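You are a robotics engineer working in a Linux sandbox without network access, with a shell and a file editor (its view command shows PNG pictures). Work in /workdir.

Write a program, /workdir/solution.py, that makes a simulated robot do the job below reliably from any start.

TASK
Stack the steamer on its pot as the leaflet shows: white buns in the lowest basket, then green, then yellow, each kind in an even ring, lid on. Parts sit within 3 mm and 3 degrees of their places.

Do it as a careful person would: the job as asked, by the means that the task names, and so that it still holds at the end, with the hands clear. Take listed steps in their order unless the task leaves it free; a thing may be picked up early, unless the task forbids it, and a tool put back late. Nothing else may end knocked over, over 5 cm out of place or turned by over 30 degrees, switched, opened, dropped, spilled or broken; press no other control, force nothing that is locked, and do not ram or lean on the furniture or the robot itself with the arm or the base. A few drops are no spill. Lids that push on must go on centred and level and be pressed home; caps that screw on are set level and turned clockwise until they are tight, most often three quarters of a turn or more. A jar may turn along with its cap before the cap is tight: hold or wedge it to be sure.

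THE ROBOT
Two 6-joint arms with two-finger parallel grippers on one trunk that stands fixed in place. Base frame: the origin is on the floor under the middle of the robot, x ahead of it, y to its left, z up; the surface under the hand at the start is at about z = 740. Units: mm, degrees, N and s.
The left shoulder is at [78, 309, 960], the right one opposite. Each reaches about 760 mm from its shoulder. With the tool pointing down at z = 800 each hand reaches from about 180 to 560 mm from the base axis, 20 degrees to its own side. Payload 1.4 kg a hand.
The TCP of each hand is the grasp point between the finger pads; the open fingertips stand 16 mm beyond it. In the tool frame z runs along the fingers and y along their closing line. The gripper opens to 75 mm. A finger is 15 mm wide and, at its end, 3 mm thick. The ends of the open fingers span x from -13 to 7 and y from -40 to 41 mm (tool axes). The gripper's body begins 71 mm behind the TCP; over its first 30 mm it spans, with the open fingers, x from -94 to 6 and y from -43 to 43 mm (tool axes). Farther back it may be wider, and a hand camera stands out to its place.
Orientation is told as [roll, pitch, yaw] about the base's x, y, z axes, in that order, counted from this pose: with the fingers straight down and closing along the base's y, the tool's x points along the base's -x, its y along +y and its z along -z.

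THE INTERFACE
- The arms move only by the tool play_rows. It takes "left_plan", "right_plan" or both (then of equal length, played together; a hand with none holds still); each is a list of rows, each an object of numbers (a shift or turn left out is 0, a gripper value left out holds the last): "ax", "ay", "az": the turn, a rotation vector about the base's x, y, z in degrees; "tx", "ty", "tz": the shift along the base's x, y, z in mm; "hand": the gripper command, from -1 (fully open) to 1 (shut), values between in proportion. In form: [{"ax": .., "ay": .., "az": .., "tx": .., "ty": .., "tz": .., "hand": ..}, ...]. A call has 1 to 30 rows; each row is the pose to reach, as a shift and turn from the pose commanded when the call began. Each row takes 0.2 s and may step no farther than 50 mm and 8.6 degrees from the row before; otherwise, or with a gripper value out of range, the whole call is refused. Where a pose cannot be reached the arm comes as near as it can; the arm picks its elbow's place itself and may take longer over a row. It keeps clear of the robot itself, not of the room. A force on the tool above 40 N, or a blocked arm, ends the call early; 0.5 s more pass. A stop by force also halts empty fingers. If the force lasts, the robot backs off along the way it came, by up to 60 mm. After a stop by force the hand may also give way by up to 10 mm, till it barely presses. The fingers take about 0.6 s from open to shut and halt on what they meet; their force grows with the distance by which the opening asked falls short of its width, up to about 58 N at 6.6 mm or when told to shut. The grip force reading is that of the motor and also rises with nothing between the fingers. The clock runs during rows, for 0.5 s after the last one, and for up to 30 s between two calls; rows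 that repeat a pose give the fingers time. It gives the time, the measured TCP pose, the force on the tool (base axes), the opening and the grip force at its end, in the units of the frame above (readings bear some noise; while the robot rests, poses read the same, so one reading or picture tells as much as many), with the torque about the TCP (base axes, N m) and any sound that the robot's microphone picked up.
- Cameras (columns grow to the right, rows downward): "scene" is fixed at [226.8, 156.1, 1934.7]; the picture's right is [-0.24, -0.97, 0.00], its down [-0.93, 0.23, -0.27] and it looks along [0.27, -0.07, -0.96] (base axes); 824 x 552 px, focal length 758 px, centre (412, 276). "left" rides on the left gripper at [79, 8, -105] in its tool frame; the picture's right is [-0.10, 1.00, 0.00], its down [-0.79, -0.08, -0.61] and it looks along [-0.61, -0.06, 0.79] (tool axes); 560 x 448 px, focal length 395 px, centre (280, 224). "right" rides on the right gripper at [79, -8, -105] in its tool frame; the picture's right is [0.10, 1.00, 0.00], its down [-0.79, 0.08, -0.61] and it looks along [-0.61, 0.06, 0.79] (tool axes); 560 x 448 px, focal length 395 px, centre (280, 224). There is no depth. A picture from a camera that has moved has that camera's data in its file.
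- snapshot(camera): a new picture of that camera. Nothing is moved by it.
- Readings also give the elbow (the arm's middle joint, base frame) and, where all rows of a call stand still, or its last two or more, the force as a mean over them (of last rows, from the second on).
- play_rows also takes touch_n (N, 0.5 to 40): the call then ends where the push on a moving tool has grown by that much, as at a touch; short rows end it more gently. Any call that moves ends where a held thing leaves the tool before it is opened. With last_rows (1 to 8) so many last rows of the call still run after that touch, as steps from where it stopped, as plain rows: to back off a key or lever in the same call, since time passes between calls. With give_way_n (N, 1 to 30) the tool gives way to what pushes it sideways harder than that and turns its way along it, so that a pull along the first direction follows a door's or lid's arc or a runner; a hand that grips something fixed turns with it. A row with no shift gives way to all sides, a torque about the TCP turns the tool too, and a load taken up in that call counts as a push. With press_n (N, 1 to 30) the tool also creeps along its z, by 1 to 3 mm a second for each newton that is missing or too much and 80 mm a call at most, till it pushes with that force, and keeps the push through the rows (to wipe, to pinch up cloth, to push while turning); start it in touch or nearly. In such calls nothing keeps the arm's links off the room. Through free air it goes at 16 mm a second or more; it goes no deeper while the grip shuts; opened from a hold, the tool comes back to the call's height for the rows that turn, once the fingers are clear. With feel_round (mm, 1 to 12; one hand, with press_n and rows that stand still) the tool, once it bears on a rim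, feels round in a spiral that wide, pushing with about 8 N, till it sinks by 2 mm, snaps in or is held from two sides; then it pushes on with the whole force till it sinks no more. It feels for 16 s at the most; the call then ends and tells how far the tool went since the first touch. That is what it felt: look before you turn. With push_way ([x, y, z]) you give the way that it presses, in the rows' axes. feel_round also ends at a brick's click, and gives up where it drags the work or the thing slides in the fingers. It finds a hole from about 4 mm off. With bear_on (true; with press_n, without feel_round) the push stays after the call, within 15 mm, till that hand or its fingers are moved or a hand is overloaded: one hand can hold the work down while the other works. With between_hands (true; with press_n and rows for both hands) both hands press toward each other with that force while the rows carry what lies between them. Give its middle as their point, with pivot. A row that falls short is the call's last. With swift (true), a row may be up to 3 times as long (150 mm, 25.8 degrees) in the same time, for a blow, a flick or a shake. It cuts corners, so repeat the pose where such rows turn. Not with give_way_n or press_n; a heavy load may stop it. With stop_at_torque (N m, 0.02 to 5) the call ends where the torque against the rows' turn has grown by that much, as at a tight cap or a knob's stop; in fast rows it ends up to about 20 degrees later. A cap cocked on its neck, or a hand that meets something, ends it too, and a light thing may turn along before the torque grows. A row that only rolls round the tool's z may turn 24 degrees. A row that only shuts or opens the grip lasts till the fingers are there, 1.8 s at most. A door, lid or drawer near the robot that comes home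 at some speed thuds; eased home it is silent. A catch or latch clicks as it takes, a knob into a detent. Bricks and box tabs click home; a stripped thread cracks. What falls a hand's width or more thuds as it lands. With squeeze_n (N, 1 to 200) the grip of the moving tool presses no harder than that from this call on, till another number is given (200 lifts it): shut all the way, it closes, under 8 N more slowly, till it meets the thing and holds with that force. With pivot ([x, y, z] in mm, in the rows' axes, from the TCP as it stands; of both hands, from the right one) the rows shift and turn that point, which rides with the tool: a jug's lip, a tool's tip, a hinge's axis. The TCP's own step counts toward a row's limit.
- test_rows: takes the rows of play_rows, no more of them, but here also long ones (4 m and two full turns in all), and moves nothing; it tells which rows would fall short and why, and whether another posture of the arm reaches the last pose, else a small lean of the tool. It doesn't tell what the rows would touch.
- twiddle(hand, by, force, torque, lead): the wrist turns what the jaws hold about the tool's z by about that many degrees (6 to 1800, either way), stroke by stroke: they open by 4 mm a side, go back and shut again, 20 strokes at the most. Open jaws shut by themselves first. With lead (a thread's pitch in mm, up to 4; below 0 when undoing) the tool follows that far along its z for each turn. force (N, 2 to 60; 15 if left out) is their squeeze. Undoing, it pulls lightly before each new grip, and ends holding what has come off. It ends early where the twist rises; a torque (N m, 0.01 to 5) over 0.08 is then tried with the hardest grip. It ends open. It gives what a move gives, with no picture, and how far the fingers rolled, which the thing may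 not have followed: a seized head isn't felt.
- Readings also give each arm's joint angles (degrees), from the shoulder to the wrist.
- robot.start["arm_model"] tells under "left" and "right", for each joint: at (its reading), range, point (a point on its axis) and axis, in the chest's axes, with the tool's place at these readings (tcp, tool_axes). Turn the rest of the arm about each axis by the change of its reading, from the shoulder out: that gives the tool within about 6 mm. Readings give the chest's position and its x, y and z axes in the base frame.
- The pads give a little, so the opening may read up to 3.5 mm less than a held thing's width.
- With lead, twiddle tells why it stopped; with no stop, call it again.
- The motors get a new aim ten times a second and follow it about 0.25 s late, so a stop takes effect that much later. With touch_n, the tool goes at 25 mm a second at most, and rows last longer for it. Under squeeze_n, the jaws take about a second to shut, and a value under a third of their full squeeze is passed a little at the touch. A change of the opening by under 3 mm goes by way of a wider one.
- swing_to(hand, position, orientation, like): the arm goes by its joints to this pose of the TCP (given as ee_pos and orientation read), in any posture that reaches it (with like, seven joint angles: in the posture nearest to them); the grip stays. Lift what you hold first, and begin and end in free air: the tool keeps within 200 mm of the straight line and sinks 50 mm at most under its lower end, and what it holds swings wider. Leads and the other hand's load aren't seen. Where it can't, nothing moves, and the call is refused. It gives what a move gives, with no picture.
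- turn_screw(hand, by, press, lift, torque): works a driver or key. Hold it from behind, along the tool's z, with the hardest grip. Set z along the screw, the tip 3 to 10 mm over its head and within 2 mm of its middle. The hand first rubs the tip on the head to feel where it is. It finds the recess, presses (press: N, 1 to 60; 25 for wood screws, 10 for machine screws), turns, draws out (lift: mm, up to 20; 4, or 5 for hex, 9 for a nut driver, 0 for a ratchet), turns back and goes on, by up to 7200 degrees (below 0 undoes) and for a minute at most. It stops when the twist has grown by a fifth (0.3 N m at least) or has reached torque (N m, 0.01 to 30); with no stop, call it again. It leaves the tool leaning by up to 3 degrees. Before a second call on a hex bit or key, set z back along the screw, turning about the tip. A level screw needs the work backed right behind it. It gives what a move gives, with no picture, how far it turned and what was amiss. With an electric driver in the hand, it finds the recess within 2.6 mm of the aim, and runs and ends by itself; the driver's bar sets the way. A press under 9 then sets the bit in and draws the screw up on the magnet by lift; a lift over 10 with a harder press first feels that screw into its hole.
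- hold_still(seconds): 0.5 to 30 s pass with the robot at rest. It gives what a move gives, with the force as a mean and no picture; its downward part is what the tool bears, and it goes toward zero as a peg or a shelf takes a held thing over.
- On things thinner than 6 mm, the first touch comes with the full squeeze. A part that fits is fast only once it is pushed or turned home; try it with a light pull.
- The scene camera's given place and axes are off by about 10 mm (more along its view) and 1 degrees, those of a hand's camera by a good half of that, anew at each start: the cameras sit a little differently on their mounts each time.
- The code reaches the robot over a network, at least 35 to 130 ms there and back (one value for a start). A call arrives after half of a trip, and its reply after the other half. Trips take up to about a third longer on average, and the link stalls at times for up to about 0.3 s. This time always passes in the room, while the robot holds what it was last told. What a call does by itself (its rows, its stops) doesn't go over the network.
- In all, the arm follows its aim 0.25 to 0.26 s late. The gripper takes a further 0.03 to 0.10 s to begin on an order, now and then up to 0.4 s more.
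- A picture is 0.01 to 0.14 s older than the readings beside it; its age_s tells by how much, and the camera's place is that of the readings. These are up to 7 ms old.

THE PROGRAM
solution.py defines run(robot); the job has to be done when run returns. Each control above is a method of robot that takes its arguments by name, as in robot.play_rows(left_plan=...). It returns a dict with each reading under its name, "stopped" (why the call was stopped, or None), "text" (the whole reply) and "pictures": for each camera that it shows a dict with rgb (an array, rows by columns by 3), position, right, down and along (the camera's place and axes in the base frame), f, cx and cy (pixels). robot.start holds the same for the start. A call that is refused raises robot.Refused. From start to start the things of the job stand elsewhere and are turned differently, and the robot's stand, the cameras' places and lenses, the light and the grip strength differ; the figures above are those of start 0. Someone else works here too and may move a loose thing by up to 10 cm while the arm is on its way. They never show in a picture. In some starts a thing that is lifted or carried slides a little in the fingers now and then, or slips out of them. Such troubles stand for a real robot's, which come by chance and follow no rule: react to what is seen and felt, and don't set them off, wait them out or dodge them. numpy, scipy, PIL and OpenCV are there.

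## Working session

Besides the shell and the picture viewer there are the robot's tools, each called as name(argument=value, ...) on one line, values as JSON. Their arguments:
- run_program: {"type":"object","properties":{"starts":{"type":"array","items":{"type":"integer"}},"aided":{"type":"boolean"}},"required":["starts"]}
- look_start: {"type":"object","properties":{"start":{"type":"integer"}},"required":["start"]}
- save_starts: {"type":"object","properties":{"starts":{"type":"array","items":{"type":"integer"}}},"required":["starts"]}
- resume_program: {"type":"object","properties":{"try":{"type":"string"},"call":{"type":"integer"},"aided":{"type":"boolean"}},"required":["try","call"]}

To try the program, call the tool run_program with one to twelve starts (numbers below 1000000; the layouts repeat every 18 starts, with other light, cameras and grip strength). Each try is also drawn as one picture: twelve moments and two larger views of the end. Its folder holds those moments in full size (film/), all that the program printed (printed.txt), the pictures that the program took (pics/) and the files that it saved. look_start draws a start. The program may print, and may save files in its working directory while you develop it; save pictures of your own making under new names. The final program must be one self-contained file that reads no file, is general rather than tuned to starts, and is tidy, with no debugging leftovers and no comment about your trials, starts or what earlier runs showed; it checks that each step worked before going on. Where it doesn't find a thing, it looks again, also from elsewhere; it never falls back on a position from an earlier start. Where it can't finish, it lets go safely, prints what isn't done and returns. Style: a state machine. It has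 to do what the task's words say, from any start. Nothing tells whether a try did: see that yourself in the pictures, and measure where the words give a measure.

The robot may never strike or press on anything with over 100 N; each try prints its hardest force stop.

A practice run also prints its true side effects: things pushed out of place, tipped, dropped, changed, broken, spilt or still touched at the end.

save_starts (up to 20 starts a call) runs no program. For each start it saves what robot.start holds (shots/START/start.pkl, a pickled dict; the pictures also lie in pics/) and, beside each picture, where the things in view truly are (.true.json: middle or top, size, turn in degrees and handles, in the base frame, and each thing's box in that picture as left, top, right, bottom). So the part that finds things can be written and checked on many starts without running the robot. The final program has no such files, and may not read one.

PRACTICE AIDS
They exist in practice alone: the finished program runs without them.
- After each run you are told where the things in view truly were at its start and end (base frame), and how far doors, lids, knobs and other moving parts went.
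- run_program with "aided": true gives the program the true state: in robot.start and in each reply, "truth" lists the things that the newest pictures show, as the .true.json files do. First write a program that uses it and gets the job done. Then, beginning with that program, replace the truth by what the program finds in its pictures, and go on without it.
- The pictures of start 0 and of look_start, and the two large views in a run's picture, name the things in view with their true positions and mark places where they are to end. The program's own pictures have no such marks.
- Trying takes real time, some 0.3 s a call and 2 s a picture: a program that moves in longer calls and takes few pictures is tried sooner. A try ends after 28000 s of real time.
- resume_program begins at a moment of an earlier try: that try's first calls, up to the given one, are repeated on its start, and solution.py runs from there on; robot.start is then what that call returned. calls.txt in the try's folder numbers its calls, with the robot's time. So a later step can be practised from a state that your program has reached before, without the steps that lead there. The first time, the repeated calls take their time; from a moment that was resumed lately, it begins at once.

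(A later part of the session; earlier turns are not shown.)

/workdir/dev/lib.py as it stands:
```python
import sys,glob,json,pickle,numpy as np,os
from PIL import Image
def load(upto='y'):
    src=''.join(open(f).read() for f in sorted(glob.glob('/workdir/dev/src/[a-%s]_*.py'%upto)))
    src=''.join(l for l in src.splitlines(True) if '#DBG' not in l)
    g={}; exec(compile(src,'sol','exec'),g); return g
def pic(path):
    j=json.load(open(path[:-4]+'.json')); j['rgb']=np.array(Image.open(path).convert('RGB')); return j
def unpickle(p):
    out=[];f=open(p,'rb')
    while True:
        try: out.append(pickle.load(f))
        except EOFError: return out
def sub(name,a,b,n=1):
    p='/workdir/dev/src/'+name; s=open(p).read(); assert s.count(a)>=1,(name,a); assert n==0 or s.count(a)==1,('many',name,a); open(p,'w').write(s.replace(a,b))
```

run_program(starts=[142,160,178,128,146,126,129,130,135,136,140,143], aided=true)

```text
start 142: the program ran to its end; ended at 1728 s after 940 calls; force stops 0; side effects: none; picture: runs/022_start142/film.png
truly, at the start (base frame, mm): steamer pot middle [513.0, 90.0, 777.0], turned -90.0 degrees; bamboo basket middle [384.0, 291.0, 771.0], turned -89.0 degrees; pork bun middle [435.0, -129.0, 758.0], turned -42.0 degrees; pork bun middle [341.0, -361.0, 754.0], turned -142.0 degrees; pork bun middle [506.0, -100.0, 758.0], turned -113.0 degrees; pork bun middle [444.0, -281.0, 758.0], turned -91.0 degrees; pork bun middle [649.0, -90.0, 754.0], turned 169.0 degrees; bamboo basket middle [383.0, 457.0, 771.0], turned -64.0 degrees; spinach bun middle [328.0, 83.0, 754.0], turned -56.0 degrees; spinach bun middle [541.0, -452.0, 754.0], turned 148.0 degrees; spinach bun middle [387.0, -278.0, 758.0], turned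 44.0 degrees; spinach bun middle [752.0, -192.0, 754.0], turned -45.0 degrees; spinach bun middle [561.0, -54.0, 758.0], turned -87.0 degrees; bamboo basket middle [550.0, 293.0, 771.0], turned -39.0 degrees; open dumpling middle [651.0, -327.0, 755.0], turned -126.0 degrees; open dumpling middle [545.0, -212.0, 759.0], turned -65.0 degrees
truly, at the end (base frame, mm): steamer pot middle [513.0, 90.0, 777.0], turned -90.0 degrees; bamboo basket middle [512.0, 90.0, 835.0], turned -90.0 degrees; bamboo basket middle [513.0, 90.0, 882.0], turned -89.0 degrees; bamboo basket middle [513.0, 91.0, 929.0], turned -91.0 degrees; bamboo lid middle [513.0, 90.0, 975.0], turned -91.0 degrees; parts tray middle [466.0, 375.0, 746.0], turned -89.0 degrees; parts tray middle [473.0, -171.0, 746.0], turned -90.0 degrees
The steamer is stacked and filled.

start 160: the program ran to its end; ended at 1455 s after 683 calls; force stops 0; side effects: none; picture: runs/022_start160/film.png
truly, at the start (base frame, mm): steamer pot middle [513.0, 90.0, 777.0], turned -90.0 degrees; bamboo basket middle [384.0, 291.0, 771.0], turned -89.0 degrees; pork bun middle [435.0, -129.0, 758.0], turned -42.0 degrees; pork bun middle [340.0, -361.0, 754.0], turned -142.0 degrees; pork bun middle [506.0, -100.0, 758.0], turned -113.0 degrees; pork bun middle [444.0, -281.0, 758.0], turned -91.0 degrees; pork bun middle [649.0, -90.0, 754.0], turned 169.0 degrees; bamboo basket middle [383.0, 457.0, 771.0], turned -64.0 degrees; spinach bun middle [328.0, 83.0, 754.0], turned -56.0 degrees; spinach bun middle [540.0, -452.0, 754.0], turned 148.0 degrees; spinach bun middle [387.0, -278.0, 758.0], turned 44.0 degrees; spinach bun middle [751.0, -192.0, 754.0], turned -45.0 degrees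; spinach bun middle [561.0, -54.0, 758.0], turned -87.0 degrees; bamboo basket middle [550.0, 292.0, 771.0], turned -39.0 degrees; open dumpling middle [651.0, -327.0, 755.0], turned -126.0 degrees; open dumpling middle [545.0, -212.0, 759.0], turned -65.0 degrees
truly, at the end (base frame, mm): steamer pot middle [513.0, 90.0, 777.0], turned -90.0 degrees; bamboo basket middle [513.0, 89.0, 835.0], turned -91.0 degrees; pork bun middle [525.0, 127.0, 833.0], turned 17.0 degrees; pork bun middle [524.0, 53.0, 833.0], turned 142.0 degrees; bamboo basket middle [514.0, 89.0, 882.0], turned -90.0 degrees; spinach bun middle [482.0, 113.0, 880.0], turned -56.0 degrees; spinach bun middle [525.0, 54.0, 880.0], turned -119.0 degrees; spinach bun middle [525.0, 125.0, 880.0], turned 139.0 degrees; spinach bun middle [772.0, -193.0, 754.0], turned 19.0 degrees; spinach bun middle [482.0, 66.0, 880.0], turned -53.0 degrees; bamboo basket middle [550.0, 292.0, 771.0], turned -39.0 degrees; open dumpling middle [651.0, -327.0, 755.0], turned -126.0 degrees; open dumpling middle [545.0, -212.0, 759.0], turned -65.0 degrees; open dumpling middle [298.0, -84.0, 755.0], turned -27.0 degrees; open dumpling middle [463.0, -193.0, 759.0], turned -40.0 degrees; bamboo lid middle [549.0, 458.0, 770.0], turned -89.0 degrees
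Not done: the green buns, the basket for the yellow buns, the yellow buns, the lid. Last trouble: the next part is not found or cannot be gripped.

start 178: the program ran to its end; ended at 1791 s after 1022 calls; force stops 0; side effects: none; picture: runs/022_start178/film.png
truly, at the start (base frame, mm): steamer pot middle [513.0, 90.0, 777.0], turned -90.0 degrees; bamboo basket middle [384.0, 291.0, 771.0], turned -89.0 degrees; pork bun middle [435.0, -129.0, 758.0], turned -42.0 degrees; pork bun middle [341.0, -361.0, 754.0], turned -142.0 degrees; pork bun middle [506.0, -100.0, 758.0], turned -113.0 degrees; pork bun middle [444.0, -281.0, 758.0], turned -91.0 degrees; pork bun middle [649.0, -90.0, 754.0], turned 169.0 degrees; bamboo basket middle [383.0, 457.0, 771.0], turned -64.0 degrees; spinach bun middle [328.0, 83.0, 754.0], turned -56.0 degrees; spinach bun middle [541.0, -452.0, 754.0], turned 148.0 degrees; spinach bun middle [387.0, -278.0, 758.0], turned 44.0 degrees; spinach bun middle [752.0, -192.0, 754.0], turned -45.0 degrees; spinach bun middle [561.0, -54.0, 758.0], turned -87.0 degrees; bamboo basket middle [550.0, 293.0, 771.0], turned -39.0 degrees; open dumpling middle [651.0, -327.0, 755.0], turned -126.0 degrees; open dumpling middle [545.0, -212.0, 759.0], turned -65.0 degrees
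truly, at the end (base frame, mm): steamer pot middle [513.0, 90.0, 777.0], turned -90.0 degrees; bamboo basket middle [513.0, 90.0, 835.0], turned -92.0 degrees; bamboo basket middle [513.0, 88.0, 882.0], turned -91.0 degrees; bamboo basket middle [512.0, 88.0, 929.0], turned -91.0 degrees; bamboo lid middle [513.0, 89.0, 975.0], turned -90.0 degrees; parts tray middle [466.0, 375.0, 746.0], turned -89.0 degrees; parts tray middle [473.0, -171.0, 746.0], turned -90.0 degrees
The steamer is stacked and filled.

start 128: the program ran to its end; ended at 1105 s after 627 calls; force stops 0; side effects: none; picture: runs/022_start128/film.png
truly, at the start (base frame, mm): steamer pot middle [474.0, 233.0, 777.0], turned -92.0 degrees; bamboo basket middle [343.0, 432.0, 771.0], turned -89.0 degrees; pork bun middle [254.0, -27.0, 754.0], turned -74.0 degrees; pork bun middle [440.0, -287.0, 754.0], turned 50.0 degrees; pork bun middle [411.0, 86.0, 758.0], turned -141.0 degrees; pork bun middle [711.0, 18.0, 754.0], turned 73.0 degrees; pork bun middle [597.0, 40.0, 754.0], turned 47.0 degrees; bamboo basket middle [341.0, 598.0, 771.0], turned -64.0 degrees; spinach bun middle [403.0, 21.0, 758.0], turned 150.0 degrees; spinach bun middle [513.0, -42.0, 758.0], turned -50.0 degrees; spinach bun middle [314.0, 173.0, 754.0], turned 104.0 degrees; spinach bun middle [470.0, 69.0, 758.0], turned 173.0 degrees; spinach bun middle [308.0, 87.0, 758.0], turned 27.0 degrees; bamboo basket middle [509.0, 434.0, 771.0], turned -39.0 degrees; open dumpling middle [376.0, -37.0, 759.0], turned -129.0 degrees; open dumpling middle [322.0, 30.0, 759.0], turned -88.0 degrees
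truly, at the end (base frame, mm): steamer pot middle [474.0, 233.0, 777.0], turned -92.0 degrees; bamboo basket middle [474.0, 233.0, 835.0], turned -92.0 degrees; bamboo basket middle [475.0, 233.0, 882.0], turned -92.0 degrees; bamboo basket middle [474.0, 233.0, 929.0], turned -93.0 degrees; bamboo lid middle [475.0, 233.0, 975.0], turned -92.0 degrees; parts tray middle [425.0, 516.0, 746.0], turned -89.0 degrees
The steamer is stacked and filled.

start 146: the program ran to its end; ended at 1115 s after 673 calls; force stops 0; side effects: none; picture: runs/022_start146/film.png
truly, at the start (base frame, mm): steamer pot middle [474.0, 234.0, 777.0], turned -92.0 degrees; bamboo basket middle [343.0, 432.0, 771.0], turned -89.0 degrees; pork bun middle [254.0, -27.0, 754.0], turned -74.0 degrees; pork bun middle [440.0, -287.0, 754.0], turned 50.0 degrees; pork bun middle [411.0, 86.0, 758.0], turned -141.0 degrees; pork bun middle [711.0, 18.0, 754.0], turned 73.0 degrees; pork bun middle [597.0, 40.0, 754.0], turned 47.0 degrees; bamboo basket middle [341.0, 598.0, 771.0], turned -64.0 degrees; spinach bun middle [403.0, 21.0, 758.0], turned 150.0 degrees; spinach bun middle [513.0, -42.0, 758.0], turned -50.0 degrees; spinach bun middle [314.0, 173.0, 754.0], turned 104.0 degrees; spinach bun middle [470.0, 69.0, 758.0], turned 173.0 degrees; spinach bun middle [308.0, 87.0, 758.0], turned 27.0 degrees; bamboo basket middle [509.0, 434.0, 771.0], turned -39.0 degrees; open dumpling middle [376.0, -37.0, 759.0], turned -129.0 degrees; open dumpling middle [322.0, 30.0, 759.0], turned -88.0 degrees
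truly, at the end (base frame, mm): steamer pot middle [474.0, 234.0, 777.0], turned -92.0 degrees; bamboo basket middle [474.0, 234.0, 835.0], turned -92.0 degrees; bamboo basket middle [473.0, 234.0, 882.0], turned -93.0 degrees; bamboo basket middle [473.0, 233.0, 929.0], turned -93.0 degrees; bamboo lid middle [473.0, 234.0, 975.0], turned -93.0 degrees; parts tray middle [425.0, 516.0, 746.0], turned -89.0 degrees
The steamer is stacked and filled.

start 126: the program ran to its end; ended at 1968 s after 990 calls; force stops 0; side effects: st white3 on the floor; picture: runs/022_start126/film.png
truly, at the start (base frame, mm): steamer pot middle [513.0, 140.0, 777.0], turned -90.0 degrees; bamboo basket middle [406.0, 350.0, 771.0], turned -91.0 degrees; pork bun middle [643.0, -217.0, 754.0], turned -123.0 degrees; pork bun middle [343.0, 110.0, 754.0], turned 163.0 degrees; pork bun middle [439.0, -22.0, 758.0], turned 69.0 degrees; pork bun middle [407.0, -235.0, 758.0], turned -134.0 degrees; pork bun middle [362.0, -3.0, 758.0], turned -137.0 degrees; bamboo basket middle [408.0, 516.0, 771.0], turned -66.0 degrees; spinach bun middle [352.0, -319.0, 754.0], turned -174.0 degrees; spinach bun middle [596.0, -298.0, 754.0], turned -58.0 degrees; spinach bun middle [523.0, -358.0, 754.0], turned -78.0 degrees; spinach bun middle [405.0, -158.0, 758.0], turned -32.0 degrees; spinach bun middle [563.0, -130.0, 758.0], turned 91.0 degrees; bamboo basket middle [572.0, 347.0, 771.0], turned -41.0 degrees; open dumpling middle [652.0, -33.0, 755.0], turned 96.0 degrees; open dumpling middle [346.0, 184.0, 755.0], turned -29.0 degrees
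truly, at the end (base frame, mm): steamer pot middle [513.0, 140.0, 777.0], turned -90.0 degrees; bamboo basket middle [512.0, 140.0, 835.0], turned -90.0 degrees; pork bun middle [523.0, 103.0, 833.0], turned -113.0 degrees; pork bun middle [524.0, 176.0, 833.0], turned -173.0 degrees; pork bun middle [481.0, 162.0, 833.0], turned 80.0 degrees; pork bun middle [280.0, -420.0, 15.0], turned 37.0 degrees; pork bun middle [481.0, 117.0, 833.0], turned -109.0 degrees; bamboo basket middle [408.0, 516.0, 771.0], turned -66.0 degrees; spinach bun middle [352.0, -319.0, 754.0], turned -174.0 degrees; spinach bun middle [596.0, -298.0, 754.0], turned -58.0 degrees; spinach bun middle [523.0, -358.0, 754.0], turned -78.0 degrees; spinach bun middle [563.0, -130.0, 758.0], turned 91.0 degrees; bamboo basket middle [572.0, 347.0, 771.0], turned -41.0 degrees; open dumpling middle [652.0, -33.0, 755.0], turned 96.0 degrees; open dumpling middle [346.0, 184.0, 755.0], turned -29.0 degrees; open dumpling middle [301.0, 30.0, 755.0], turned 50.0 degrees
Not done: the white buns, the basket for the green buns, the green buns, the basket for the yellow buns, the yellow buns, the lid. Last trouble: the next part is not found or cannot be gripped.

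start 129: the program ran to its end; ended at 1182 s after 666 calls; force stops 0; side effects: none; picture: runs/022_start129/film.png
truly, at the start (base frame, mm): steamer pot middle [463.0, 90.0, 777.0], turned -90.0 degrees; bamboo basket middle [346.0, 301.0, 771.0], turned -87.0 degrees; pork bun middle [398.0, -53.0, 758.0], turned 103.0 degrees; pork bun middle [591.0, -166.0, 754.0], turned -160.0 degrees; pork bun middle [430.0, -301.0, 758.0], turned 70.0 degrees; pork bun middle [311.0, 151.0, 754.0], turned -96.0 degrees; bamboo basket middle [337.0, 467.0, 771.0], turned -62.0 degrees; spinach bun middle [328.0, -234.0, 758.0], turned 6.0 degrees; spinach bun middle [602.0, -251.0, 754.0], turned -104.0 degrees; spinach bun middle [290.0, 40.0, 754.0], turned -89.0 degrees; spinach bun middle [546.0, -268.0, 758.0], turned 162.0 degrees; spinach bun middle [488.0, -219.0, 758.0], turned -165.0 degrees; bamboo basket middle [512.0, 310.0, 771.0], turned -37.0 degrees; open dumpling middle [413.0, -203.0, 759.0], turned -3.0 degrees; open dumpling middle [526.0, -51.0, 759.0], turned -30.0 degrees; open dumpling middle [254.0, -196.0, 755.0], turned -47.0 degrees
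truly, at the end (base frame, mm): steamer pot middle [463.0, 90.0, 777.0], turned -90.0 degrees; bamboo basket middle [463.0, 90.0, 835.0], turned -91.0 degrees; bamboo basket middle [463.0, 90.0, 882.0], turned -90.0 degrees; bamboo basket middle [463.0, 90.0, 929.0], turned -90.0 degrees; bamboo lid middle [462.0, 90.0, 975.0], turned -90.0 degrees; parts tray middle [425.0, 388.0, 746.0], turned -87.0 degrees; parts tray middle [423.0, -171.0, 746.0], turned -90.0 degrees
The steamer is stacked and filled.

start 130: the program ran to its end; ended at 1569 s after 884 calls; force stops 0; side effects: none; picture: runs/022_start130/film.png
truly, at the start (base frame, mm): steamer pot middle [430.0, 28.0, 777.0], turned -90.0 degrees; bamboo basket middle [285.0, 257.0, 771.0], turned -95.0 degrees; pork bun middle [552.0, -141.0, 754.0], turned 143.0 degrees; pork bun middle [375.0, -267.0, 758.0], turned -178.0 degrees; pork bun middle [353.0, -178.0, 758.0], turned 94.0 degrees; pork bun middle [481.0, -351.0, 758.0], turned 172.0 degrees; pork bun middle [292.0, -145.0, 758.0], turned 91.0 degrees; bamboo basket middle [298.0, 422.0, 771.0], turned -70.0 degrees; spinach bun middle [681.0, -190.0, 754.0], turned 163.0 degrees; spinach bun middle [282.0, -240.0, 758.0], turned 102.0 degrees; spinach bun middle [420.0, -207.0, 758.0], turned -30.0 degrees; spinach bun middle [422.0, -514.0, 754.0], turned 80.0 degrees; spinach bun middle [499.0, -277.0, 758.0], turned 73.0 degrees; bamboo basket middle [451.0, 244.0, 771.0], turned -45.0 degrees; open dumpling middle [207.0, -3.0, 755.0], turned 1.0 degrees; open dumpling middle [251.0, -350.0, 759.0], turned 103.0 degrees
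truly, at the end (base frame, mm): steamer pot middle [430.0, 28.0, 777.0], turned -90.0 degrees; bamboo basket middle [431.0, 28.0, 835.0], turned -90.0 degrees; bamboo basket middle [430.0, 29.0, 882.0], turned -90.0 degrees; bamboo basket middle [430.0, 28.0, 929.0], turned -90.0 degrees; bamboo lid middle [430.0, 26.0, 975.0], turned 90.0 degrees; parts tray middle [374.0, 333.0, 746.0], turned -95.0 degrees; parts tray middle [373.0, -221.0, 746.0], turned -90.0 degrees
The steamer is stacked and filled.

start 135: the program ran to its end; ended at 1369 s after 771 calls; force stops 0; side effects: none; picture: runs/022_start135/film.png
truly, at the start (base frame, mm): steamer pot middle [463.0, 140.0, 777.0], turned -90.0 degrees; bamboo basket middle [336.0, 353.0, 771.0], turned -91.0 degrees; pork bun middle [301.0, 72.0, 754.0], turned -71.0 degrees; pork bun middle [316.0, -131.0, 758.0], turned -116.0 degrees; pork bun middle [292.0, 131.0, 754.0], turned 21.0 degrees; pork bun middle [435.0, -310.0, 754.0], turned 126.0 degrees; pork bun middle [321.0, -9.0, 758.0], turned -165.0 degrees; bamboo basket middle [321.0, 511.0, 771.0], turned -1.0 degrees; spinach bun middle [254.0, -3.0, 754.0], turned -13.0 degrees; spinach bun middle [376.0, -39.0, 758.0], turned -180.0 degrees; spinach bun middle [283.0, 209.0, 754.0], turned -68.0 degrees; spinach bun middle [650.0, -171.0, 754.0], turned -55.0 degrees; spinach bun middle [251.0, -227.0, 754.0], turned 48.0 degrees; bamboo basket middle [502.0, 350.0, 771.0], turned -41.0 degrees; open dumpling middle [469.0, -167.0, 759.0], turned 86.0 degrees; open dumpling middle [537.0, 10.0, 759.0], turned 32.0 degrees
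truly, at the end (base frame, mm): steamer pot middle [463.0, 140.0, 777.0], turned -90.0 degrees; bamboo basket middle [463.0, 141.0, 835.0], turned -90.0 degrees; bamboo basket middle [463.0, 141.0, 882.0], turned -90.0 degrees; bamboo basket middle [463.0, 140.0, 929.0], turned -90.0 degrees; bamboo lid middle [463.0, 139.0, 975.0], turned 89.0 degrees; parts tray middle [420.0, 435.0, 746.0], turned -91.0 degrees; parts tray middle [328.0, -100.0, 746.0], turned -93.0 degrees
The steamer is stacked and filled.

start 136: the program ran to its end; ended at 1591 s after 930 calls; force stops 0; side effects: none; picture: runs/022_start136/film.png
truly, at the start (base frame, mm): steamer pot middle [513.0, 190.0, 777.0], turned -90.0 degrees; bamboo basket middle [391.0, 408.0, 771.0], turned -93.0 degrees; pork bun middle [557.0, -21.0, 758.0], turned 100.0 degrees; pork bun middle [385.0, -106.0, 758.0], turned 120.0 degrees; pork bun middle [324.0, 154.0, 754.0], turned -97.0 degrees; pork bun middle [504.0, -78.0, 758.0], turned -79.0 degrees; pork bun middle [656.0, 66.0, 754.0], turned 174.0 degrees; bamboo basket middle [401.0, 574.0, 771.0], turned -68.0 degrees; spinach bun middle [343.0, -29.0, 758.0], turned -156.0 degrees; spinach bun middle [442.0, -238.0, 754.0], turned 67.0 degrees; spinach bun middle [305.0, 44.0, 754.0], turned -142.0 degrees; spinach bun middle [660.0, -59.0, 754.0], turned -97.0 degrees; spinach bun middle [442.0, 13.0, 758.0], turned -31.0 degrees; bamboo basket middle [557.0, 399.0, 771.0], turned -43.0 degrees; open dumpling middle [358.0, -258.0, 755.0], turned -136.0 degrees; open dumpling middle [335.0, 251.0, 755.0], turned 142.0 degrees
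truly, at the end (base frame, mm): steamer pot middle [513.0, 190.0, 777.0], turned -90.0 degrees; bamboo basket middle [513.0, 189.0, 835.0], turned -91.0 degrees; bamboo basket middle [514.0, 188.0, 882.0], turned -90.0 degrees; bamboo basket middle [513.0, 188.0, 929.0], turned -90.0 degrees; bamboo lid middle [512.0, 189.0, 975.0], turned -90.0 degrees; parts tray middle [479.0, 486.0, 746.0], turned -93.0 degrees
The steamer is stacked and filled.

start 140: the program ran to its end; ended at 1710 s after 992 calls; force stops 0; side effects: none; picture: runs/022_start140/film.png
truly, at the start (base frame, mm): steamer pot middle [487.0, 82.0, 777.0], turned -89.0 degrees; bamboo basket middle [350.0, 288.0, 771.0], turned -91.0 degrees; pork bun middle [321.0, 148.0, 754.0], turned 113.0 degrees; pork bun middle [500.0, -350.0, 754.0], turned 71.0 degrees; pork bun middle [375.0, -356.0, 754.0], turned 178.0 degrees; pork bun middle [522.0, -253.0, 758.0], turned 90.0 degrees; pork bun middle [282.0, 65.0, 754.0], turned 98.0 degrees; bamboo basket middle [353.0, 454.0, 771.0], turned -66.0 degrees; spinach bun middle [293.0, -283.0, 758.0], turned 30.0 degrees; spinach bun middle [547.0, -161.0, 758.0], turned -116.0 degrees; spinach bun middle [463.0, -106.0, 758.0], turned 10.0 degrees; spinach bun middle [592.0, -80.0, 754.0], turned -128.0 degrees; spinach bun middle [254.0, -184.0, 754.0], turned 100.0 degrees; bamboo basket middle [516.0, 285.0, 771.0], turned -41.0 degrees; open dumpling middle [251.0, -49.0, 755.0], turned 67.0 degrees; open dumpling middle [253.0, 12.0, 755.0], turned 169.0 degrees
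truly, at the end (base frame, mm): steamer pot middle [487.0, 82.0, 777.0], turned -88.0 degrees; bamboo basket middle [486.0, 82.0, 835.0], turned -89.0 degrees; bamboo basket middle [485.0, 81.0, 882.0], turned -89.0 degrees; bamboo basket middle [485.0, 82.0, 929.0], turned -89.0 degrees; bamboo lid middle [486.0, 82.0, 975.0], turned -89.0 degrees; parts tray middle [434.0, 369.0, 746.0], turned -91.0 degrees; parts tray middle [423.0, -171.0, 746.0], turned -90.0 degrees
The steamer is stacked and filled.

start 143: the program ran to its end; ended at 1318 s after 753 calls; force stops 0; side effects: none; picture: runs/022_start143/film.png
truly, at the start (base frame, mm): steamer pot middle [463.0, 240.0, 777.0], turned -90.0 degrees; bamboo basket middle [349.0, 466.0, 771.0], turned -95.0 degrees; pork bun middle [305.0, 251.0, 754.0], turned -150.0 degrees; pork bun middle [596.0, -124.0, 754.0], turned 129.0 degrees; pork bun middle [599.0, -48.0, 754.0], turned -140.0 degrees; pork bun middle [388.0, -111.0, 758.0], turned -23.0 degrees; pork bun middle [255.0, 178.0, 754.0], turned -153.0 degrees; bamboo basket middle [363.0, 632.0, 771.0], turned -70.0 degrees; spinach bun middle [250.0, 67.0, 754.0], turned 85.0 degrees; spinach bun middle [453.0, 14.0, 758.0], turned -73.0 degrees; spinach bun middle [513.0, 32.0, 758.0], turned -12.0 degrees; spinach bun middle [311.0, -151.0, 758.0], turned -61.0 degrees; spinach bun middle [468.0, -205.0, 754.0], turned 80.0 degrees; bamboo basket middle [515.0, 453.0, 771.0], turned -45.0 degrees; open dumpling middle [397.0, 24.0, 759.0], turned 90.0 degrees; open dumpling middle [611.0, 64.0, 755.0], turned 97.0 degrees
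truly, at the end (base frame, mm): steamer pot middle [463.0, 240.0, 777.0], turned -90.0 degrees; bamboo basket middle [464.0, 239.0, 835.0], turned -92.0 degrees; bamboo basket middle [463.0, 240.0, 882.0], turned -90.0 degrees; bamboo basket middle [462.0, 240.0, 929.0], turned -90.0 degrees; bamboo lid middle [462.0, 239.0, 975.0], turned -91.0 degrees; parts tray middle [439.0, 542.0, 746.0], turned -95.0 degrees
The steamer is stacked and filled.
```

```bash
cd /workdir/runs; grep -c . 022_start160/debug.txt; grep -n "CHOSEN\|TROUBLE\|TIER" 022_start160/debug.txt | tail -14 | cut -c1-200; echo; grep -n "CHOSEN\|TROUBLE\|TIER\|SOUND\|CUT" 022_start126/debug.txt | head -50 | cut -c1-200
```

```text
850
540:[387 707 109] CHOSEN left green [ 386.6 -277.3  756.7] tool (-48 56 0) in tool [ 0.5 -0.   6. ] goal [528.6 124.9 878.2] None
573:[411 751 112] CHOSEN left green [529.5 124.  878.5] tool (60 48 -7) in tool [ 2.8 -0.3  7.7] goal [528.5 125.1 878.4] None
615:[442 794 116] CHOSEN left green [486.5  66.6 878.2] tool (18 10 -7) in tool [-0.1 -0.1 10. ] goal [485.1  66.8 878.4] None
648:[465 841 125] CHOSEN right green [ 538.6 -452.6  752.3] tool (-18 15 0) in tool [-0.8 -0.   7.6] goal [340.  16. 753.] None
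673:[483 876 128] CHOSEN left green [339.5  15.2 753. ] tool (-90 40 0) in tool [1.2 0.  6.7] goal [527.7  52.5 878.4] None
702:[502 908 138]   TIER 0.9
703:[503 922 138] CHOSEN right green [ 751.5 -194.7  752.7] tool (0 55 0) in tool [ 3.6  0.  10.6] goal [340.  16. 753.] None
726:[524 956 138] TROUBLE the part is not in the hand 
739:[536 986 167] TROUBLE the next part is not found or cannot be gripped 
757:[556 1054 182] TROUBLE a bun was not where it had been seen 
765:[561 1072 208] TROUBLE the next part is not found or cannot be gripped 
792:[601 1188 262] TROUBLE the next part is not found or cannot be gripped 
819:[641 1306 312] TROUBLE the next part is not found or cannot be gripped 
846:[681 1423 363] TROUBLE the next part is not found or cannot be gripped 

40:[30 65 25] CHOSEN left basket [406.  351.3 797.8] tool (0 20 0) in tool [ -8.4 -67.   -4.7] goal [512.  140.8 862. ] -0.2932618641804445
91:[62 115 37] CHOSEN left white [437.3 -22.1 757.4] tool (-42 10 0) in tool [-0.5  0.   7.5] goal [480.6 163.  831.6] None
124:[85 155 40] CHOSEN left white [480.1 164.2 831.6] tool (-36 5 0) in tool [-0.3 -0.   7.5] goal [480.5 162.7 831.6] None
163:[113 195 45] CHOSEN left white [360.4  -2.5 757.5] tool (-120 5 -7) in tool [-0.1 -0.1  9.6] goal [480.2 118.  831.5] None
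174:[121 214 52] CHOSEN left white [400.  -37.8 757. ] tool (-24 5 -7) in tool [-0.1 -0.1  9.6] goal [480.1 118.  831.5] None
205:[142 252 56] CHOSEN left white [480.6 165.5 831.9] tool (-48 10 -7) in tool [-0.1 -0.1 10. ] goal [480.2 162.7 831.3] None
243:[169 293 60] CHOSEN left white [ 404.5 -233.7  757.2] tool (-72 45 0) in tool [1.4 0.  6.2] goal [523.  176.4 831.2] None
262:[185 321 61] CUT left stopped in row 9 (left hand): the held thing left the tool; the commanded pose is now the measured one [] 411.0584857811632
263:[186 324 61] TROUBLE the arm was stopped on its way 
318:[312 576 116] CHOSEN left white [341.3 110.5 753.3] tool (36 45 0) in tool [1.4 0.  6.2] goal [522.8 176.7 831.4] None
355:[343 632 122] TROUBLE a bun was not where it had been seen 
359:[345 641 124] CHOSEN right white [ 650.4 -213.7  753.1] tool (12 30 -0) in tool [0.5 0.  7.4] goal [388. -16. 757.] None
390:[369 682 127] CHOSEN left white [387.5 -16.7 757. ] tool (-42 40 0) in tool [ 1.2 -0.   6.7] goal [522.6 104.  831.4] None
420:[389 714 131] TROUBLE the next part is not found or cannot be gripped 
480:[518 982 182] TROUBLE the next part is not found or cannot be gripped 
549:[674 1293 258] TROUBLE the next part is not found or cannot be gripped 
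564:[691 1332 267] TROUBLE a bun was not where it had been seen 
629:[831 1634 333] TROUBLE the next part is not found or cannot be gripped 
644:[848 1673 340] TROUBLE a bun was not where it had been seen 
710:[988 1959 400] TROUBLE the next part is not found or cannot be gripped 
```

```bash
cd /workdir; python3 dev/acc.py $(cd runs; ls -d 022_*) 2>&1 | cut -c1-220 | head -40; for d in runs/022_*; do echo "$d: $(grep TROUBLE $d/debug.txt | sed 's/.*TROUBLE //' | sort | uniq -c | tr '\n' ';' | tr -s ' ' | cut -c1-330)"; done
```

```text
26 [-1, 0]+0 
    [ 0.3 -0.4 0.3] True 
28 [0, 0]+0 [1, 0]+0 [0, 0]-1 | w 1.8 1.8 | g 1.5 1.7 
    [ 0.6 -0.2 0.5] True  ; [1.6 0.1 1. ] True  ; [-1. 0.2 -0.2] True  ; [0.2 0. 0.1] True  ; [-0.3 0.2 -0.6] True 
29 [0, 0]-1 [0, 0]+0 [0, 0]+0 | w 1.6 2.1 | g 1.1 1.1 | y 1.2 1.2 
    [0.1 0.1 0.7] True  ; [1.6 0.2 0.6] True  ; [-0.8 0.5 0.3] True  ; [-0.3 -1. -0.3] True  ; [0.8 0.7 0.1] True 
30 [1, 0]+0 [0, 1]+0 [0, 0]+0 | w 2.6 1.8 | g 1.4 1.8 
    [-1.5 -0.5 0.5] True  ; [-0.4 1.2 0.1] True  ; [-1.5 -0.2 0.5] True  ; [-0.5 0.3 0.2] True  ; [-0.6 -1.7 -0. ] True  ; [-0.4 -0.1 0.4] True  ; [0.1 1.5 0.4] True 
35 [0, 1]+0 [0, 1]+0 [0, 0]+0 | w 2.5 1.5 | g 1.8 1.3 
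    [0. 0.7 0.7] True  ; [ 0.3 -0.8 0. ] True  ; [-0.2 -0.7 -0. ] True  ; [-0.3 0.2 0.5] True 
36 [0, -1]-1 [1, -2]+0 [0, -2]+0 | w 2.6 1.9 | g 2.7 1.5 
    [ 0.2 -0. 0.7] True  ; [0. 0.9 0.7] True  ; [-1.9 1. 0.1] True  ; [-0.5 0.6 0.1] True  ; [-0.8 2.7 0.5] True  ; [ 0.4 0.8 -0.2] True 
40 [-1, 0]-1 [-2, -1]-1 [-2, 0]-1 | w 2.3 1.9 | g 2.9 1.7 
    [0.5 0.1 0.5] True  ; [0.7 0.6 0.6] True  ; [ 0.1 -0.2 0.3] True  ; [1.5 1.3 0.3] True  ; [0.5 0.7 0.2] True 
42 [-1, 0]+0 [0, 0]+1 [0, 1]-1 | w 2.4 1.6 | g 2.2 1.6 
    [-0.4 1.3 0.1] True  ; [ 1.4 -0.4 -0.1] True  ; [1.5 0.7 0.5] True  ; [-1.8 -0. 0.2] True  ; [0.1 1.3 0.5] True 
43 [1, -1]-2 [0, 0]+0 [-1, 0]+0 | w 2.8 1.5 | g 1.2 1.2 
    [ 0.4 -0.5 0.4] True  ; [-2.5 0.8 0.6] True  ; [ 0. 0.6 -0.2] True  ; [ 0.6 -0.3 -0.1] True  ; [0.4 1.3 0.8] True 
46 [0, 0]+0 [-1, 0]-1 [-1, -1]-1 | w 1.9 1.9 | g 2.4 1.3 
    [ 0.7 -0.3 0.3] True  ; [ 0.9 -0.4 0.5] True  ; [1.3 0.4 0.5] True  ; [ 1. -0.1 -0. ] True 
60 [0, -1]-1 [1, -1]+0 | w 1.2 1.9 
    [-0. 0.9 0.5] True  ; [-1. 0.6 0.3] True 
78 [0, 0]-2 [0, -2]-1 [-1, -2]-1 | w 1.8 1.3 | g 3.0 2.3 
    [-0.3 -0.9 0.6] True  ; [-0.2 0.6 0.2] True  ; [0.4 1.4 0.4] True  ; [0.8 2. 0.7] True  ; [-0.1 1.8 0. ] True 
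runs/022_start126:  3 a bun was not where it had been seen ; 1 the arm was stopped on its way ; 5 the next part is not found or cannot be gripped ;
runs/022_start128:  1 the part does not sit true on the stack ;
runs/022_start129:  1 the part does not sit true on the stack ;
runs/022_start130:  1 a bun was not where it had been seen ; 3 the part does not sit true on the stack ;
runs/022_start135:  1 the part slipped out ;
runs/022_start136:  3 a bun was not where it had been seen ; 2 the part does not sit true on the stack ; 2 the part is not in the hand ;
runs/022_start140:  4 a bun was not where it had been seen ; 1 the hand does not get to the part ; 1 the part does not sit true on the stack ;
runs/022_start142:  1 the part does not sit true on the stack ; 1 the part was not where it had been seen ;
runs/022_start143:  1 a bun was not where it had been seen ; 1 the part does not sit true on the stack ;
runs/022_start146: 
runs/022_start160:  1 a bun was not where it had been seen ; 5 the next part is not found or cannot be gripped ; 1 the part is not in the hand ;
runs/022_start178:  1 a bun was not where it had been seen ; 1 the part does not sit true on the stack ; 1 the part is not in the hand ;
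```

```bash
cd /workdir/runs; sed -n 700,740p 022_start160/debug.txt | cut -c1-230; echo; sed -n 243,272p 022_start126/debug.txt | cut -c1-230
```

```text
[502 908 130] CHECK green [[-0.7, 0.5, 0.2], [-0.1, 0.3, -0.0], [-0.7, -1.7, 0.4], [-0.6, -1.7, 0.1]]
[502 908 130] STATE choose
[502 908 138]   TIER 0.9
[503 922 138] CHOSEN right green [ 751.5 -194.7  752.7] tool (0 55 0) in tool [ 3.6  0.  10.6] goal [340.  16. 753.] None
[503 922 138] STATE approach
[507 930 138]  look right [ 745. -196.  811.] (-0 56 -0) jump [-0.6 -1.4 -0.4] [-0.1  0.1 -0.1] g
[507 930 138] STATE take
[508 933 138]   slide [ -0.1   1.7 -24.8] [0.1 0.1 0.3] err [-1.4 -1.  -5.6] lag [ 0.6  1.3 -2.1]
[509 934 138]   slide [  0.5   1.  -11.2] [ 0.2 -0.2 -0.1] err [ 0.8 -0.3  2. ] lag [-1.1  1.4 -4.1]
[510 935 138]   slide [ -0.9   0.3 -10. ] [-0.2  0.2  0.1] err [-1.5 -0.5 -3.2] lag [ 0.3  1.9 -0.8]
[511 937 138]   slide [0.2 0.2 2.3] [-0.1 -0.1  0. ] err [-0.2 -0.1 -1.8] lag [-0.7  1.6  0.1]
[512 938 138]   slide [0.2 0.  1.3] [-0.1 -0.1  0. ] err [-1.   0.2 -3.6] lag [0.3 1.4 3.2]
[513 939 138]   slide [ 0.4 -0.2  2.6] [ 0.1 -0.1 -0.2] err [ 0.8  0.3 -0.8] lag [-0.9  1.1  2.8]
[513 939 138]   before grip [ 745.9 -194.6  760.8] (0 55 -0) w 50.1 0.1 F [4.6, 0.2, -0.9] lag [-0.9  1.1  2.8] [ 0.8  0.3 -0.8]
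[514 939 138]   between [ 5.2  0.8 -1.3] 0.96 1.0 True
[515 941 138]   slide [2.9 0.4 1.2] [ 0.2 -0.3 -0.1] err [-3.3 -0.4 -0.6] lag [1.1 1.4 3.9]
[516 942 138]   slide [ 0.3 -0.1  0.5] [ 0.1 -0.1 -0. ] err [-3.3 -0.4 -0.7] lag [1.3 1.3 4.5]
[517 944 138]   slide [ 0.3 -0.1  0.6] [ 0.1 -0.1 -0. ] err [-1.7 -0.2  2. ] lag [0.1 1.  2.4]
[518 945 138]   slide [-0.5 -0.2 -1.3] [ 0.   0.2 -0.1] err [-4.  -0.6 -1.2] lag [1.7 1.3 4.3]
[519 946 138]   slide [ 0.  -0.1  1. ] [ 0.   0.  -0.1] err [-3.4 -1.  -1.3] lag [1.2 1.6 5.4]
[520 948 138]   slide [0.1 0.3 1. ] [ 0.  -0.1 -0.1] err [-4.3 -0.8 -2. ] lag [2.1 1.7 7.2]
[521 949 138]   slide [0.4 0.1 1.5] [ 0.  -0.1 -0.1] err [-2.5 -0.4  1. ] lag [0.9 1.4 5.7]
[522 950 138]   slide [ 0.1 -0.  -0.6] [0.  0.  0.2] err [-2.5 -0.4  1. ] lag [1.  1.4 5.1]
[522 950 138]   before grip again [ 747.8 -194.4  762.6] (-0 56 0) w 50.1 0.0 F [0.7, 0.2, -0.9] lag [1.  1.4 5.1] [-2.5 -0.4  1. ]
[523 954 138]   gripped [ 750.2 -193.3  770. ] (-1 57 1) w 0.0 16.7 F [7.0, 1.5, -2.0] lag [-1.8  0.2 -2.2] ('held', [756.9, -193.1, 752.7])
[524 956 138]   slide [-1.1 -0.7 40. ] [ 0.  0. -0.] err [ -9.   -2.2 -22.8] lag [ 6.2  2.2 20.4]
[524 956 138] TROUBLE the part is not in the hand 
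[524 956 138] STATE recover
[525 958 138]   slide [-2.1 -0.6 14.9] [ 0.  0. -0.] err [ 3.9  1.1 15.9] lag [0.1 0.7 4.6]
[525 958 138] STATE choose
[525 958 138] STATE search
[529 968 141]  look left [ 483.  117. 1023.] (80 -15 -12) jump [1.  0.7 0.6] [-0.  -0.2  0.2] lbbgggg
[529 968 141]    truth ('b', [514.0, 89.0, 909.0, -90.0], [2.7, -0.4, -0.6], -0.8) ('g', [525.0, 125.0, 879.0, 139.0], [2.7, -1.5, -0.2]) ('g', [525.0, 54.0, 879.0, -119.0], [2.5, -1.1, -0.5]) ('g', [482.0, 113.0, 879.0, -56.0], [
[533 982 142]  look right [ 598. -230.  917.] (10 27 0) jump [-0.1 -0.  -0.3] [-0.   0.1 -0. ] g
[533 982 142] STATE choose
[533 982 142] STATE examine
[536 986 142]  look right [ 640. -224.  879.] (10 34 -0) jump [-0.   0.  -0.1] [-0.  0. -0.] g
[536 986 143]   axis green upright 0.83 tipped 0.66 [-0.86  0.49 -0.16]
[536 986 143] STATE choose
[536 986 167] TROUBLE the next part is not found or cannot be gripped 
[536 986 167] STATE recover

[169 293 60] CHOSEN left white [ 404.5 -233.7  757.2] tool (-72 45 0) in tool [1.4 0.  6.2] goal [523.  176.4 831.2] None
[169 293 60] STATE approach
[172 302 60]  look left [ 406. -233.  809.] (-72 46 1) jump [ 1.7 -0.6  1.3] [-0.2 -0.4  0.1] gwgg
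[172 302 60] STATE take
[173 304 60]   slide [ -2.6   1.7 -23.3] [ 0.3  0.8 -0.2] err [-0.8  1.8 -2.1] lag [-0.8 -0.9 -3. ]
[174 305 60]   slide [  0.6  -2.  -13.1] [-0.3 -0.1  0.1] err [-0.2  0.5 -0. ] lag [-0.5 -1.4 -3. ]
[175 306 60]   slide [ 0.1 -0.6 -8. ] [0.3 0.2 0. ] err [-0.3  0.5 -2. ] lag [-0.2 -1.8 -1. ]
[176 308 60]   slide [ 0.2 -0.3  1.4] [-0.1 -0.2 -0. ] err [-0.6 -0.1 -2. ] lag [ 0.3 -1.6  0.4]
[177 309 60]   slide [0.4 0.1 1.4] [-0.1 -0.2  0. ] err [-0.8  0.1 -1.9] lag [ 0.9 -1.7  1.7]
[178 310 60]   slide [ 0.6 -0.1  1.3] [-0.  -0.2  0.1] err [-0.6  0.1 -2.2] lag [ 1.3 -1.7  3.3]
[179 311 60]   slide [ 0.4 -0.1  1.5] [-0.1 -0.1  0. ] err [-0.3  0.3 -2. ] lag [ 1.4 -2.   4.7]
[180 312 60]   slide [ 0.2 -0.2  1.4] [-0.  -0.1  0. ] err [-0.5  0.3 -1.7] lag [ 1.9 -2.2  5.8]
[181 314 60]   slide [ 0.4 -0.2  1.2] [-0.1 -0.1  0. ] err [-0.3  0.8 -1.9] lag [ 2.  -2.9  7.1]
[182 315 60]   slide [ 0.2 -0.5  1.3] [-0.2 -0.2  0. ] err [ 0.1 -0.7 -0.4] lag [ 1.9 -1.9  7. ]
[182 315 60]   before grip [ 403.8 -231.2  762.2] (-72 45 -0) w 50.1 0.1 F [1.8, -2.8, -0.8] lag [ 1.9 -1.9  7. ] [ 0.1 -0.7 -0.4]
[183 317 60]   gripped [ 404.4 -230.6  763.4] (-72 45 0) w 32.5 7.3 F [1.9, -1.6, 0.2] lag [ 1.2 -2.5  5.9] ('held', [405.4, -233.5, 757.3])
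[184 318 61]   slide [ 0.5  0.5 40.1] [-0. -0.  0.] err [-0.2 -0.5 -4.4] lag [ 1.4 -1.9 10.2]
[184 318 61] STATE carry
[184 318 61]   set-down yaw 132.0 clear 4.6 tool (60 45 0)
[185 321 61] CUT left stopped in row 9 (left hand): the held thing left the tool; the commanded pose is now the measured one [] 411.0584857811632
[186 324 61] TROUBLE the arm was stopped on its way 
[186 324 61] STATE recover
[187 325 61]   slide [ 0.1  0.2 15. ] [-0. -0. -0.] err [-0.1  1.2 -9.2] lag [2.6 0.2 3.2]
[187 325 61] STATE choose
[187 325 61] STATE search
[190 331 64]  look left [475. 132. 962.] (-90 -7 11) jump [-0.7 -1.  -0.3] [-0.1  0.2 -0.1] byywggww
[190 331 64]    truth ('b', [512.0, 140.0, 862.0, -90.0], [-1.1, 0.4, -0.8], -0.4) ('w', [481.0, 117.0, 832.0, -109.0], [-0.9, 0.9, -0.3]) ('w', [481.0, 162.0, 832.0, 80.0], [-1.3, 0.4, -0.7])
[193 339 65]  look left [ 364. -160.  964.] (-170 -15 12) jump [ 1.2 -0.   0.7] [-0.1 -0.1  0.2] ygg
[196 344 67]  look left [448. -76. 954.] (-150 -8 11) jump [-0.5 -0.4 -0.3] [ 0.   0.1 -0.1] yygg
[199 349 68]  look left [315. -76. 959.] (-170 -8 -1) jump [ 0.6 -0.1  0.5] [-0.1 -0.1  0.1] ywy
```

```bash
cd /workdir/runs; for k in 142 178; do echo == $k; n=$(grep -n "CHOSEN right green \[ 7[45]" 022_start$k/debug.txt | head -1 | cut -d: -f1); sed -n "$((n-1)),$((n+28))p" 022_start$k/debug.txt | cut -c1-200; done
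```

```text
== 142
[488 908 145]   TIER -0.5
[489 928 145] CHOSEN right green [ 752.6 -189.6  752.8] tool (6 54 0) in tool [-0.4 -0.  12.7] goal [324.  32. 753.] None
[489 928 145] STATE approach
[493 937 146]  look right [ 743. -193.  809.] (6 55 -0) jump [-0.1 -1.6 -0. ] [-0.1  0.1 -0.1] g
[493 937 146] STATE take
[494 939 146]   slide [ -2.1   2.6 -24.3] [-0.   0.6 -0.2] err [-2.8 -0.9 -4.5] lag [ 0.5  1.8 -3.3]
[495 940 146]   slide [  2.    0.9 -11.9] [ 0.2 -0.6  0.3] err [-2.4 -0.6 -5.2] lag [2.  2.2 2. ]
[496 941 146]   slide [ 0.7  0.4 -2.7] [ 0.1 -0.1  0.2] err [0.2 0.4 4.9] lag [-0.   1.5 -2.8]
[497 943 146]   slide [-1.1 -0.5 -3.4] [-0.1  0.3 -0.1] err [-1.   0.3  0. ] lag [ 0.1  1.1 -1.3]
[498 944 146]   slide [-0.2 -0.4  0.1] [0.  0.1 0. ] err [-1.   0.3  0. ] lag [-0.1  0.7 -1.3]
[499 946 146]   slide [-0.2 -0.4  0.1] [0.  0.1 0. ] err [-2.3 -0.1 -2.9] lag [1.1 0.8 1.6]
[500 947 146]   slide [1.7 0.1 2. ] [ 0.  -0.5  0. ] err [-3.3 -0.3 -4.9] lag [3.6 1.1 5.7]
[501 948 146]   slide [1.3 0.1 3.5] [ 0.1 -0.4 -0.1] err [2.1 0.5 5.4] lag [-0.4  0.3 -1.1]
[502 950 146]   slide [-1.7 -0.4 -3.8] [-0.   0.5  0. ] err [-2.3 -0.1 -1.4] lag [2.2 0.5 1.9]
[503 951 146]   slide [ 0.2 -0.2  1.1] [ 0. -0. -0.] err [-0.3 -0.3  1.4] lag [0.4 0.5 0.2]
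[503 951 146]   before grip [ 742.  -190.9  761.3] (6 54 -0) w 50.3 0.1 F [0.2, -0.3, -0.1] lag [0.4 0.5 0.2] [-0.3 -0.3  1.4]
[504 951 146]   between [ 4.8  0.4 -1.3] 0.79 1.0 True
[505 953 146]   slide [ 2.1 -0.1 -0.8] [ 0.1 -0.  -0. ] err [-4.8 -2.9 -3.8] lag [2.6 2.7 4.5]
[506 954 146]   slide [1.2 1.7 2.7] [ 0.1 -0.4  0.1] err [-0.6  1.2  6. ] lag [-0.6  0.3 -2.5]
[507 956 146]   slide [-1.9 -1.2 -4.1] [-0.1  0.6 -0. ] err [-4.4  0.1 -2.1] lag [1.3 0.2 1.6]
[508 957 146]   slide [ 0.1 -0.6  1.6] [0. 0. 0.] err [-3.5 -0.5  1.2] lag [ 0.5  0.2 -0.1]
[509 958 146]   slide [-0.8 -0.2 -0.7] [-0.1  0.2  0. ] err [-4.5 -0.7  0.5] lag [ 0.8  0.3 -0. ]
[510 960 146]   slide [ 0.5  0.1 -0.2] [ 0.  -0.2  0. ] err [-5.9 -1.1 -5.4] lag [3.  0.7 5.5]
[511 961 146]   slide [2.6 0.5 3.8] [ 0.1 -0.8  0.1] err [-2.8  0.1  0.8] lag [2.2 0.  3.3]
[512 963 146]   slide [-0.3 -0.4 -0.4] [-0.   0.1 -0.2] err [-2.8  0.1  0.9] lag [ 1.9 -0.4  2.8]
[512 963 146]   before grip again [ 744.3 -190.1  760.8] (6 54 0) w 50.3 0.1 F [-0.6, -0.3, 1.2] lag [ 1.9 -0.4  2.8] [-2.8  0.1  0.9]
[513 965 146]   gripped [ 748.8 -190.4  769. ] (6 55 1) w 29.9 10.8 F [8.0, 0.9, 0.8] lag [-2.7 -0.2 -5.3] ('held', [757.6, -189.3, 752.8])
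[514 967 146]   slide [-0.1 -0.3 40. ] [0. 0. 0.] err [ -4.4  -0.1 -13.7] lag [ 1.9 -0.   8.2]
[514 967 146] STATE carry
[514 967 146]   set-down yaw 96.0 clear 17.9 tool (102 55 1)
== 178
[517 917 124]   TIER 0.9
[518 932 124] CHOSEN right green [ 751.2 -190.4  752.8] tool (6 56 0) in tool [ 3.6  0.  10.6] goal [324.  32. 753.] None
[518 932 124] STATE approach
[522 940 125]  look right [ 747. -192.  812.] (6 56 -0) jump [-0.  -1.5  0.5] [-0.1 -0.  -0.1] g
[522 940 125] STATE take
[523 942 125]   slide [ -2.    0.6 -25. ] [ 0.1  0.7 -0.1] err [-1.1 -0.2 -5.4] lag [-1.  -0.4 -2. ]
[524 944 125]   slide [  1.2   0.4 -11.7] [ 0.  -0.4  0.2] err [-1.7 -0.4 -2.8] lag [0.8 0.  0.8]
[525 945 125]   slide [ 0.9  0.3 -5.1] [-0.  -0.3  0.1] err [0.8 0.3 1.1] lag [-0.9 -0.5 -0.2]
[525 945 125]   before grip [ 745.5 -190.9  762.8] (6 56 0) w 50.3 0.1 F [13.5, 1.5, -3.1] lag [-0.9 -0.5 -0.2] [0.8 0.3 1.1]
[526 945 125]   between [5.6 1.2 3.5] 0.95 1.0 True
[527 946 125]   slide [1.4 0.5 0.3] [-0.2  0.3  0.1] err [-3.3 -0.  -3.5] lag [-0.7 -0.8  4.6]
[528 948 125]   slide [ 0.4 -0.3  2.6] [-0.  -0.1  0.1] err [-5.6 -1.  -6.1] lag [ 2.2 -0.2  9.7]
[529 949 125]   slide [2.4 0.4 4.3] [ 0.1 -0.8  0. ] err [-2.9 -0.4  0.6] lag [ 1.7 -0.3  7.4]
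[530 950 125]   slide [-0.2 -0.1 -0.3] [0.1 0.1 0. ] err [-1.4 -0.8  4.4] lag [ 0.  -0.   3.3]
[531 952 125]   slide [-0.8  0.3 -3. ] [-0.   0.2 -0. ] err [-4.1 -0.6  0. ] lag [1.8 0.  4.7]
[532 953 125]   slide [-0.2 -0.1  0.2] [ 0.   0.1 -0. ] err [-1.6  0.1  2.4] lag [-0.7 -0.8  2.5]
[533 955 125]   slide [-0.2 -0.3 -1.6] [ 0.   0.1 -0. ] err [-4.9 -1.  -4.4] lag [2.3 0.  7.6]
[534 956 125]   slide [1.3 0.3 3.2] [ 0.1 -0.4 -0. ] err [-1.  -0.5  2.9] lag [-0.2 -0.2  3.6]
[534 956 125]   before grip again [ 749.2 -190.5  764.6] (6 56 0) w 50.3 0.0 F [3.5, -0.2, -1.2] lag [-0.2 -0.2  3.6] [-1.  -0.5  2.9]
[535 958 125]   gripped [ 750.3 -190.3  765.9] (6 56 0) w 30.3 4.2 F [-0.7, -0.9, 0.3] lag [-1.5 -0.5  2.4] ('held', [756.8, -189.6, 752.8])
[536 960 125] CUT right stopped in row 6 (right hand): the held thing left the tool; the commanded pose is now the measured one [] 18.873742861516604
[536 960 125]   slide [ 0.  -0.4 40. ] [0. 0. 0.] err [ -7.3  -3.1 -15.5] lag [0. 0. 0.]
[536 960 125] TROUBLE the part is not in the hand 
[536 960 125] STATE recover
[537 961 125]   slide [-0.3 -0.2 15. ] [0. 0. 0.] err [-1.5 -0.6 -0.2] lag [1.1 0.5 0.2]
[537 961 125] STATE choose
[537 961 125] STATE search
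[541 972 127]  look left [487. 116. 998.] (80 -15 -12) jump [0.4 0.9 0.1] [0.  0.  0.2] bbgggg
[541 972 127]    truth ('b', [513.0, 89.0, 909.0, -90.0], [0.3, 1.8, -0.7], -0.5) ('g', [525.0, 125.0, 879.0, 162.0], [0.7, 1.6, -0.5]) ('g', [524.0, 55.0, 879.0, -98.0], [0.8, 0.8, -0.5]) ('g', [482.
[545 985 128]  look right [ 610. -227.  928.] (30 28 -12) jump [-0.1 -0.  -0.2] [-0.  0. -0.] g
```

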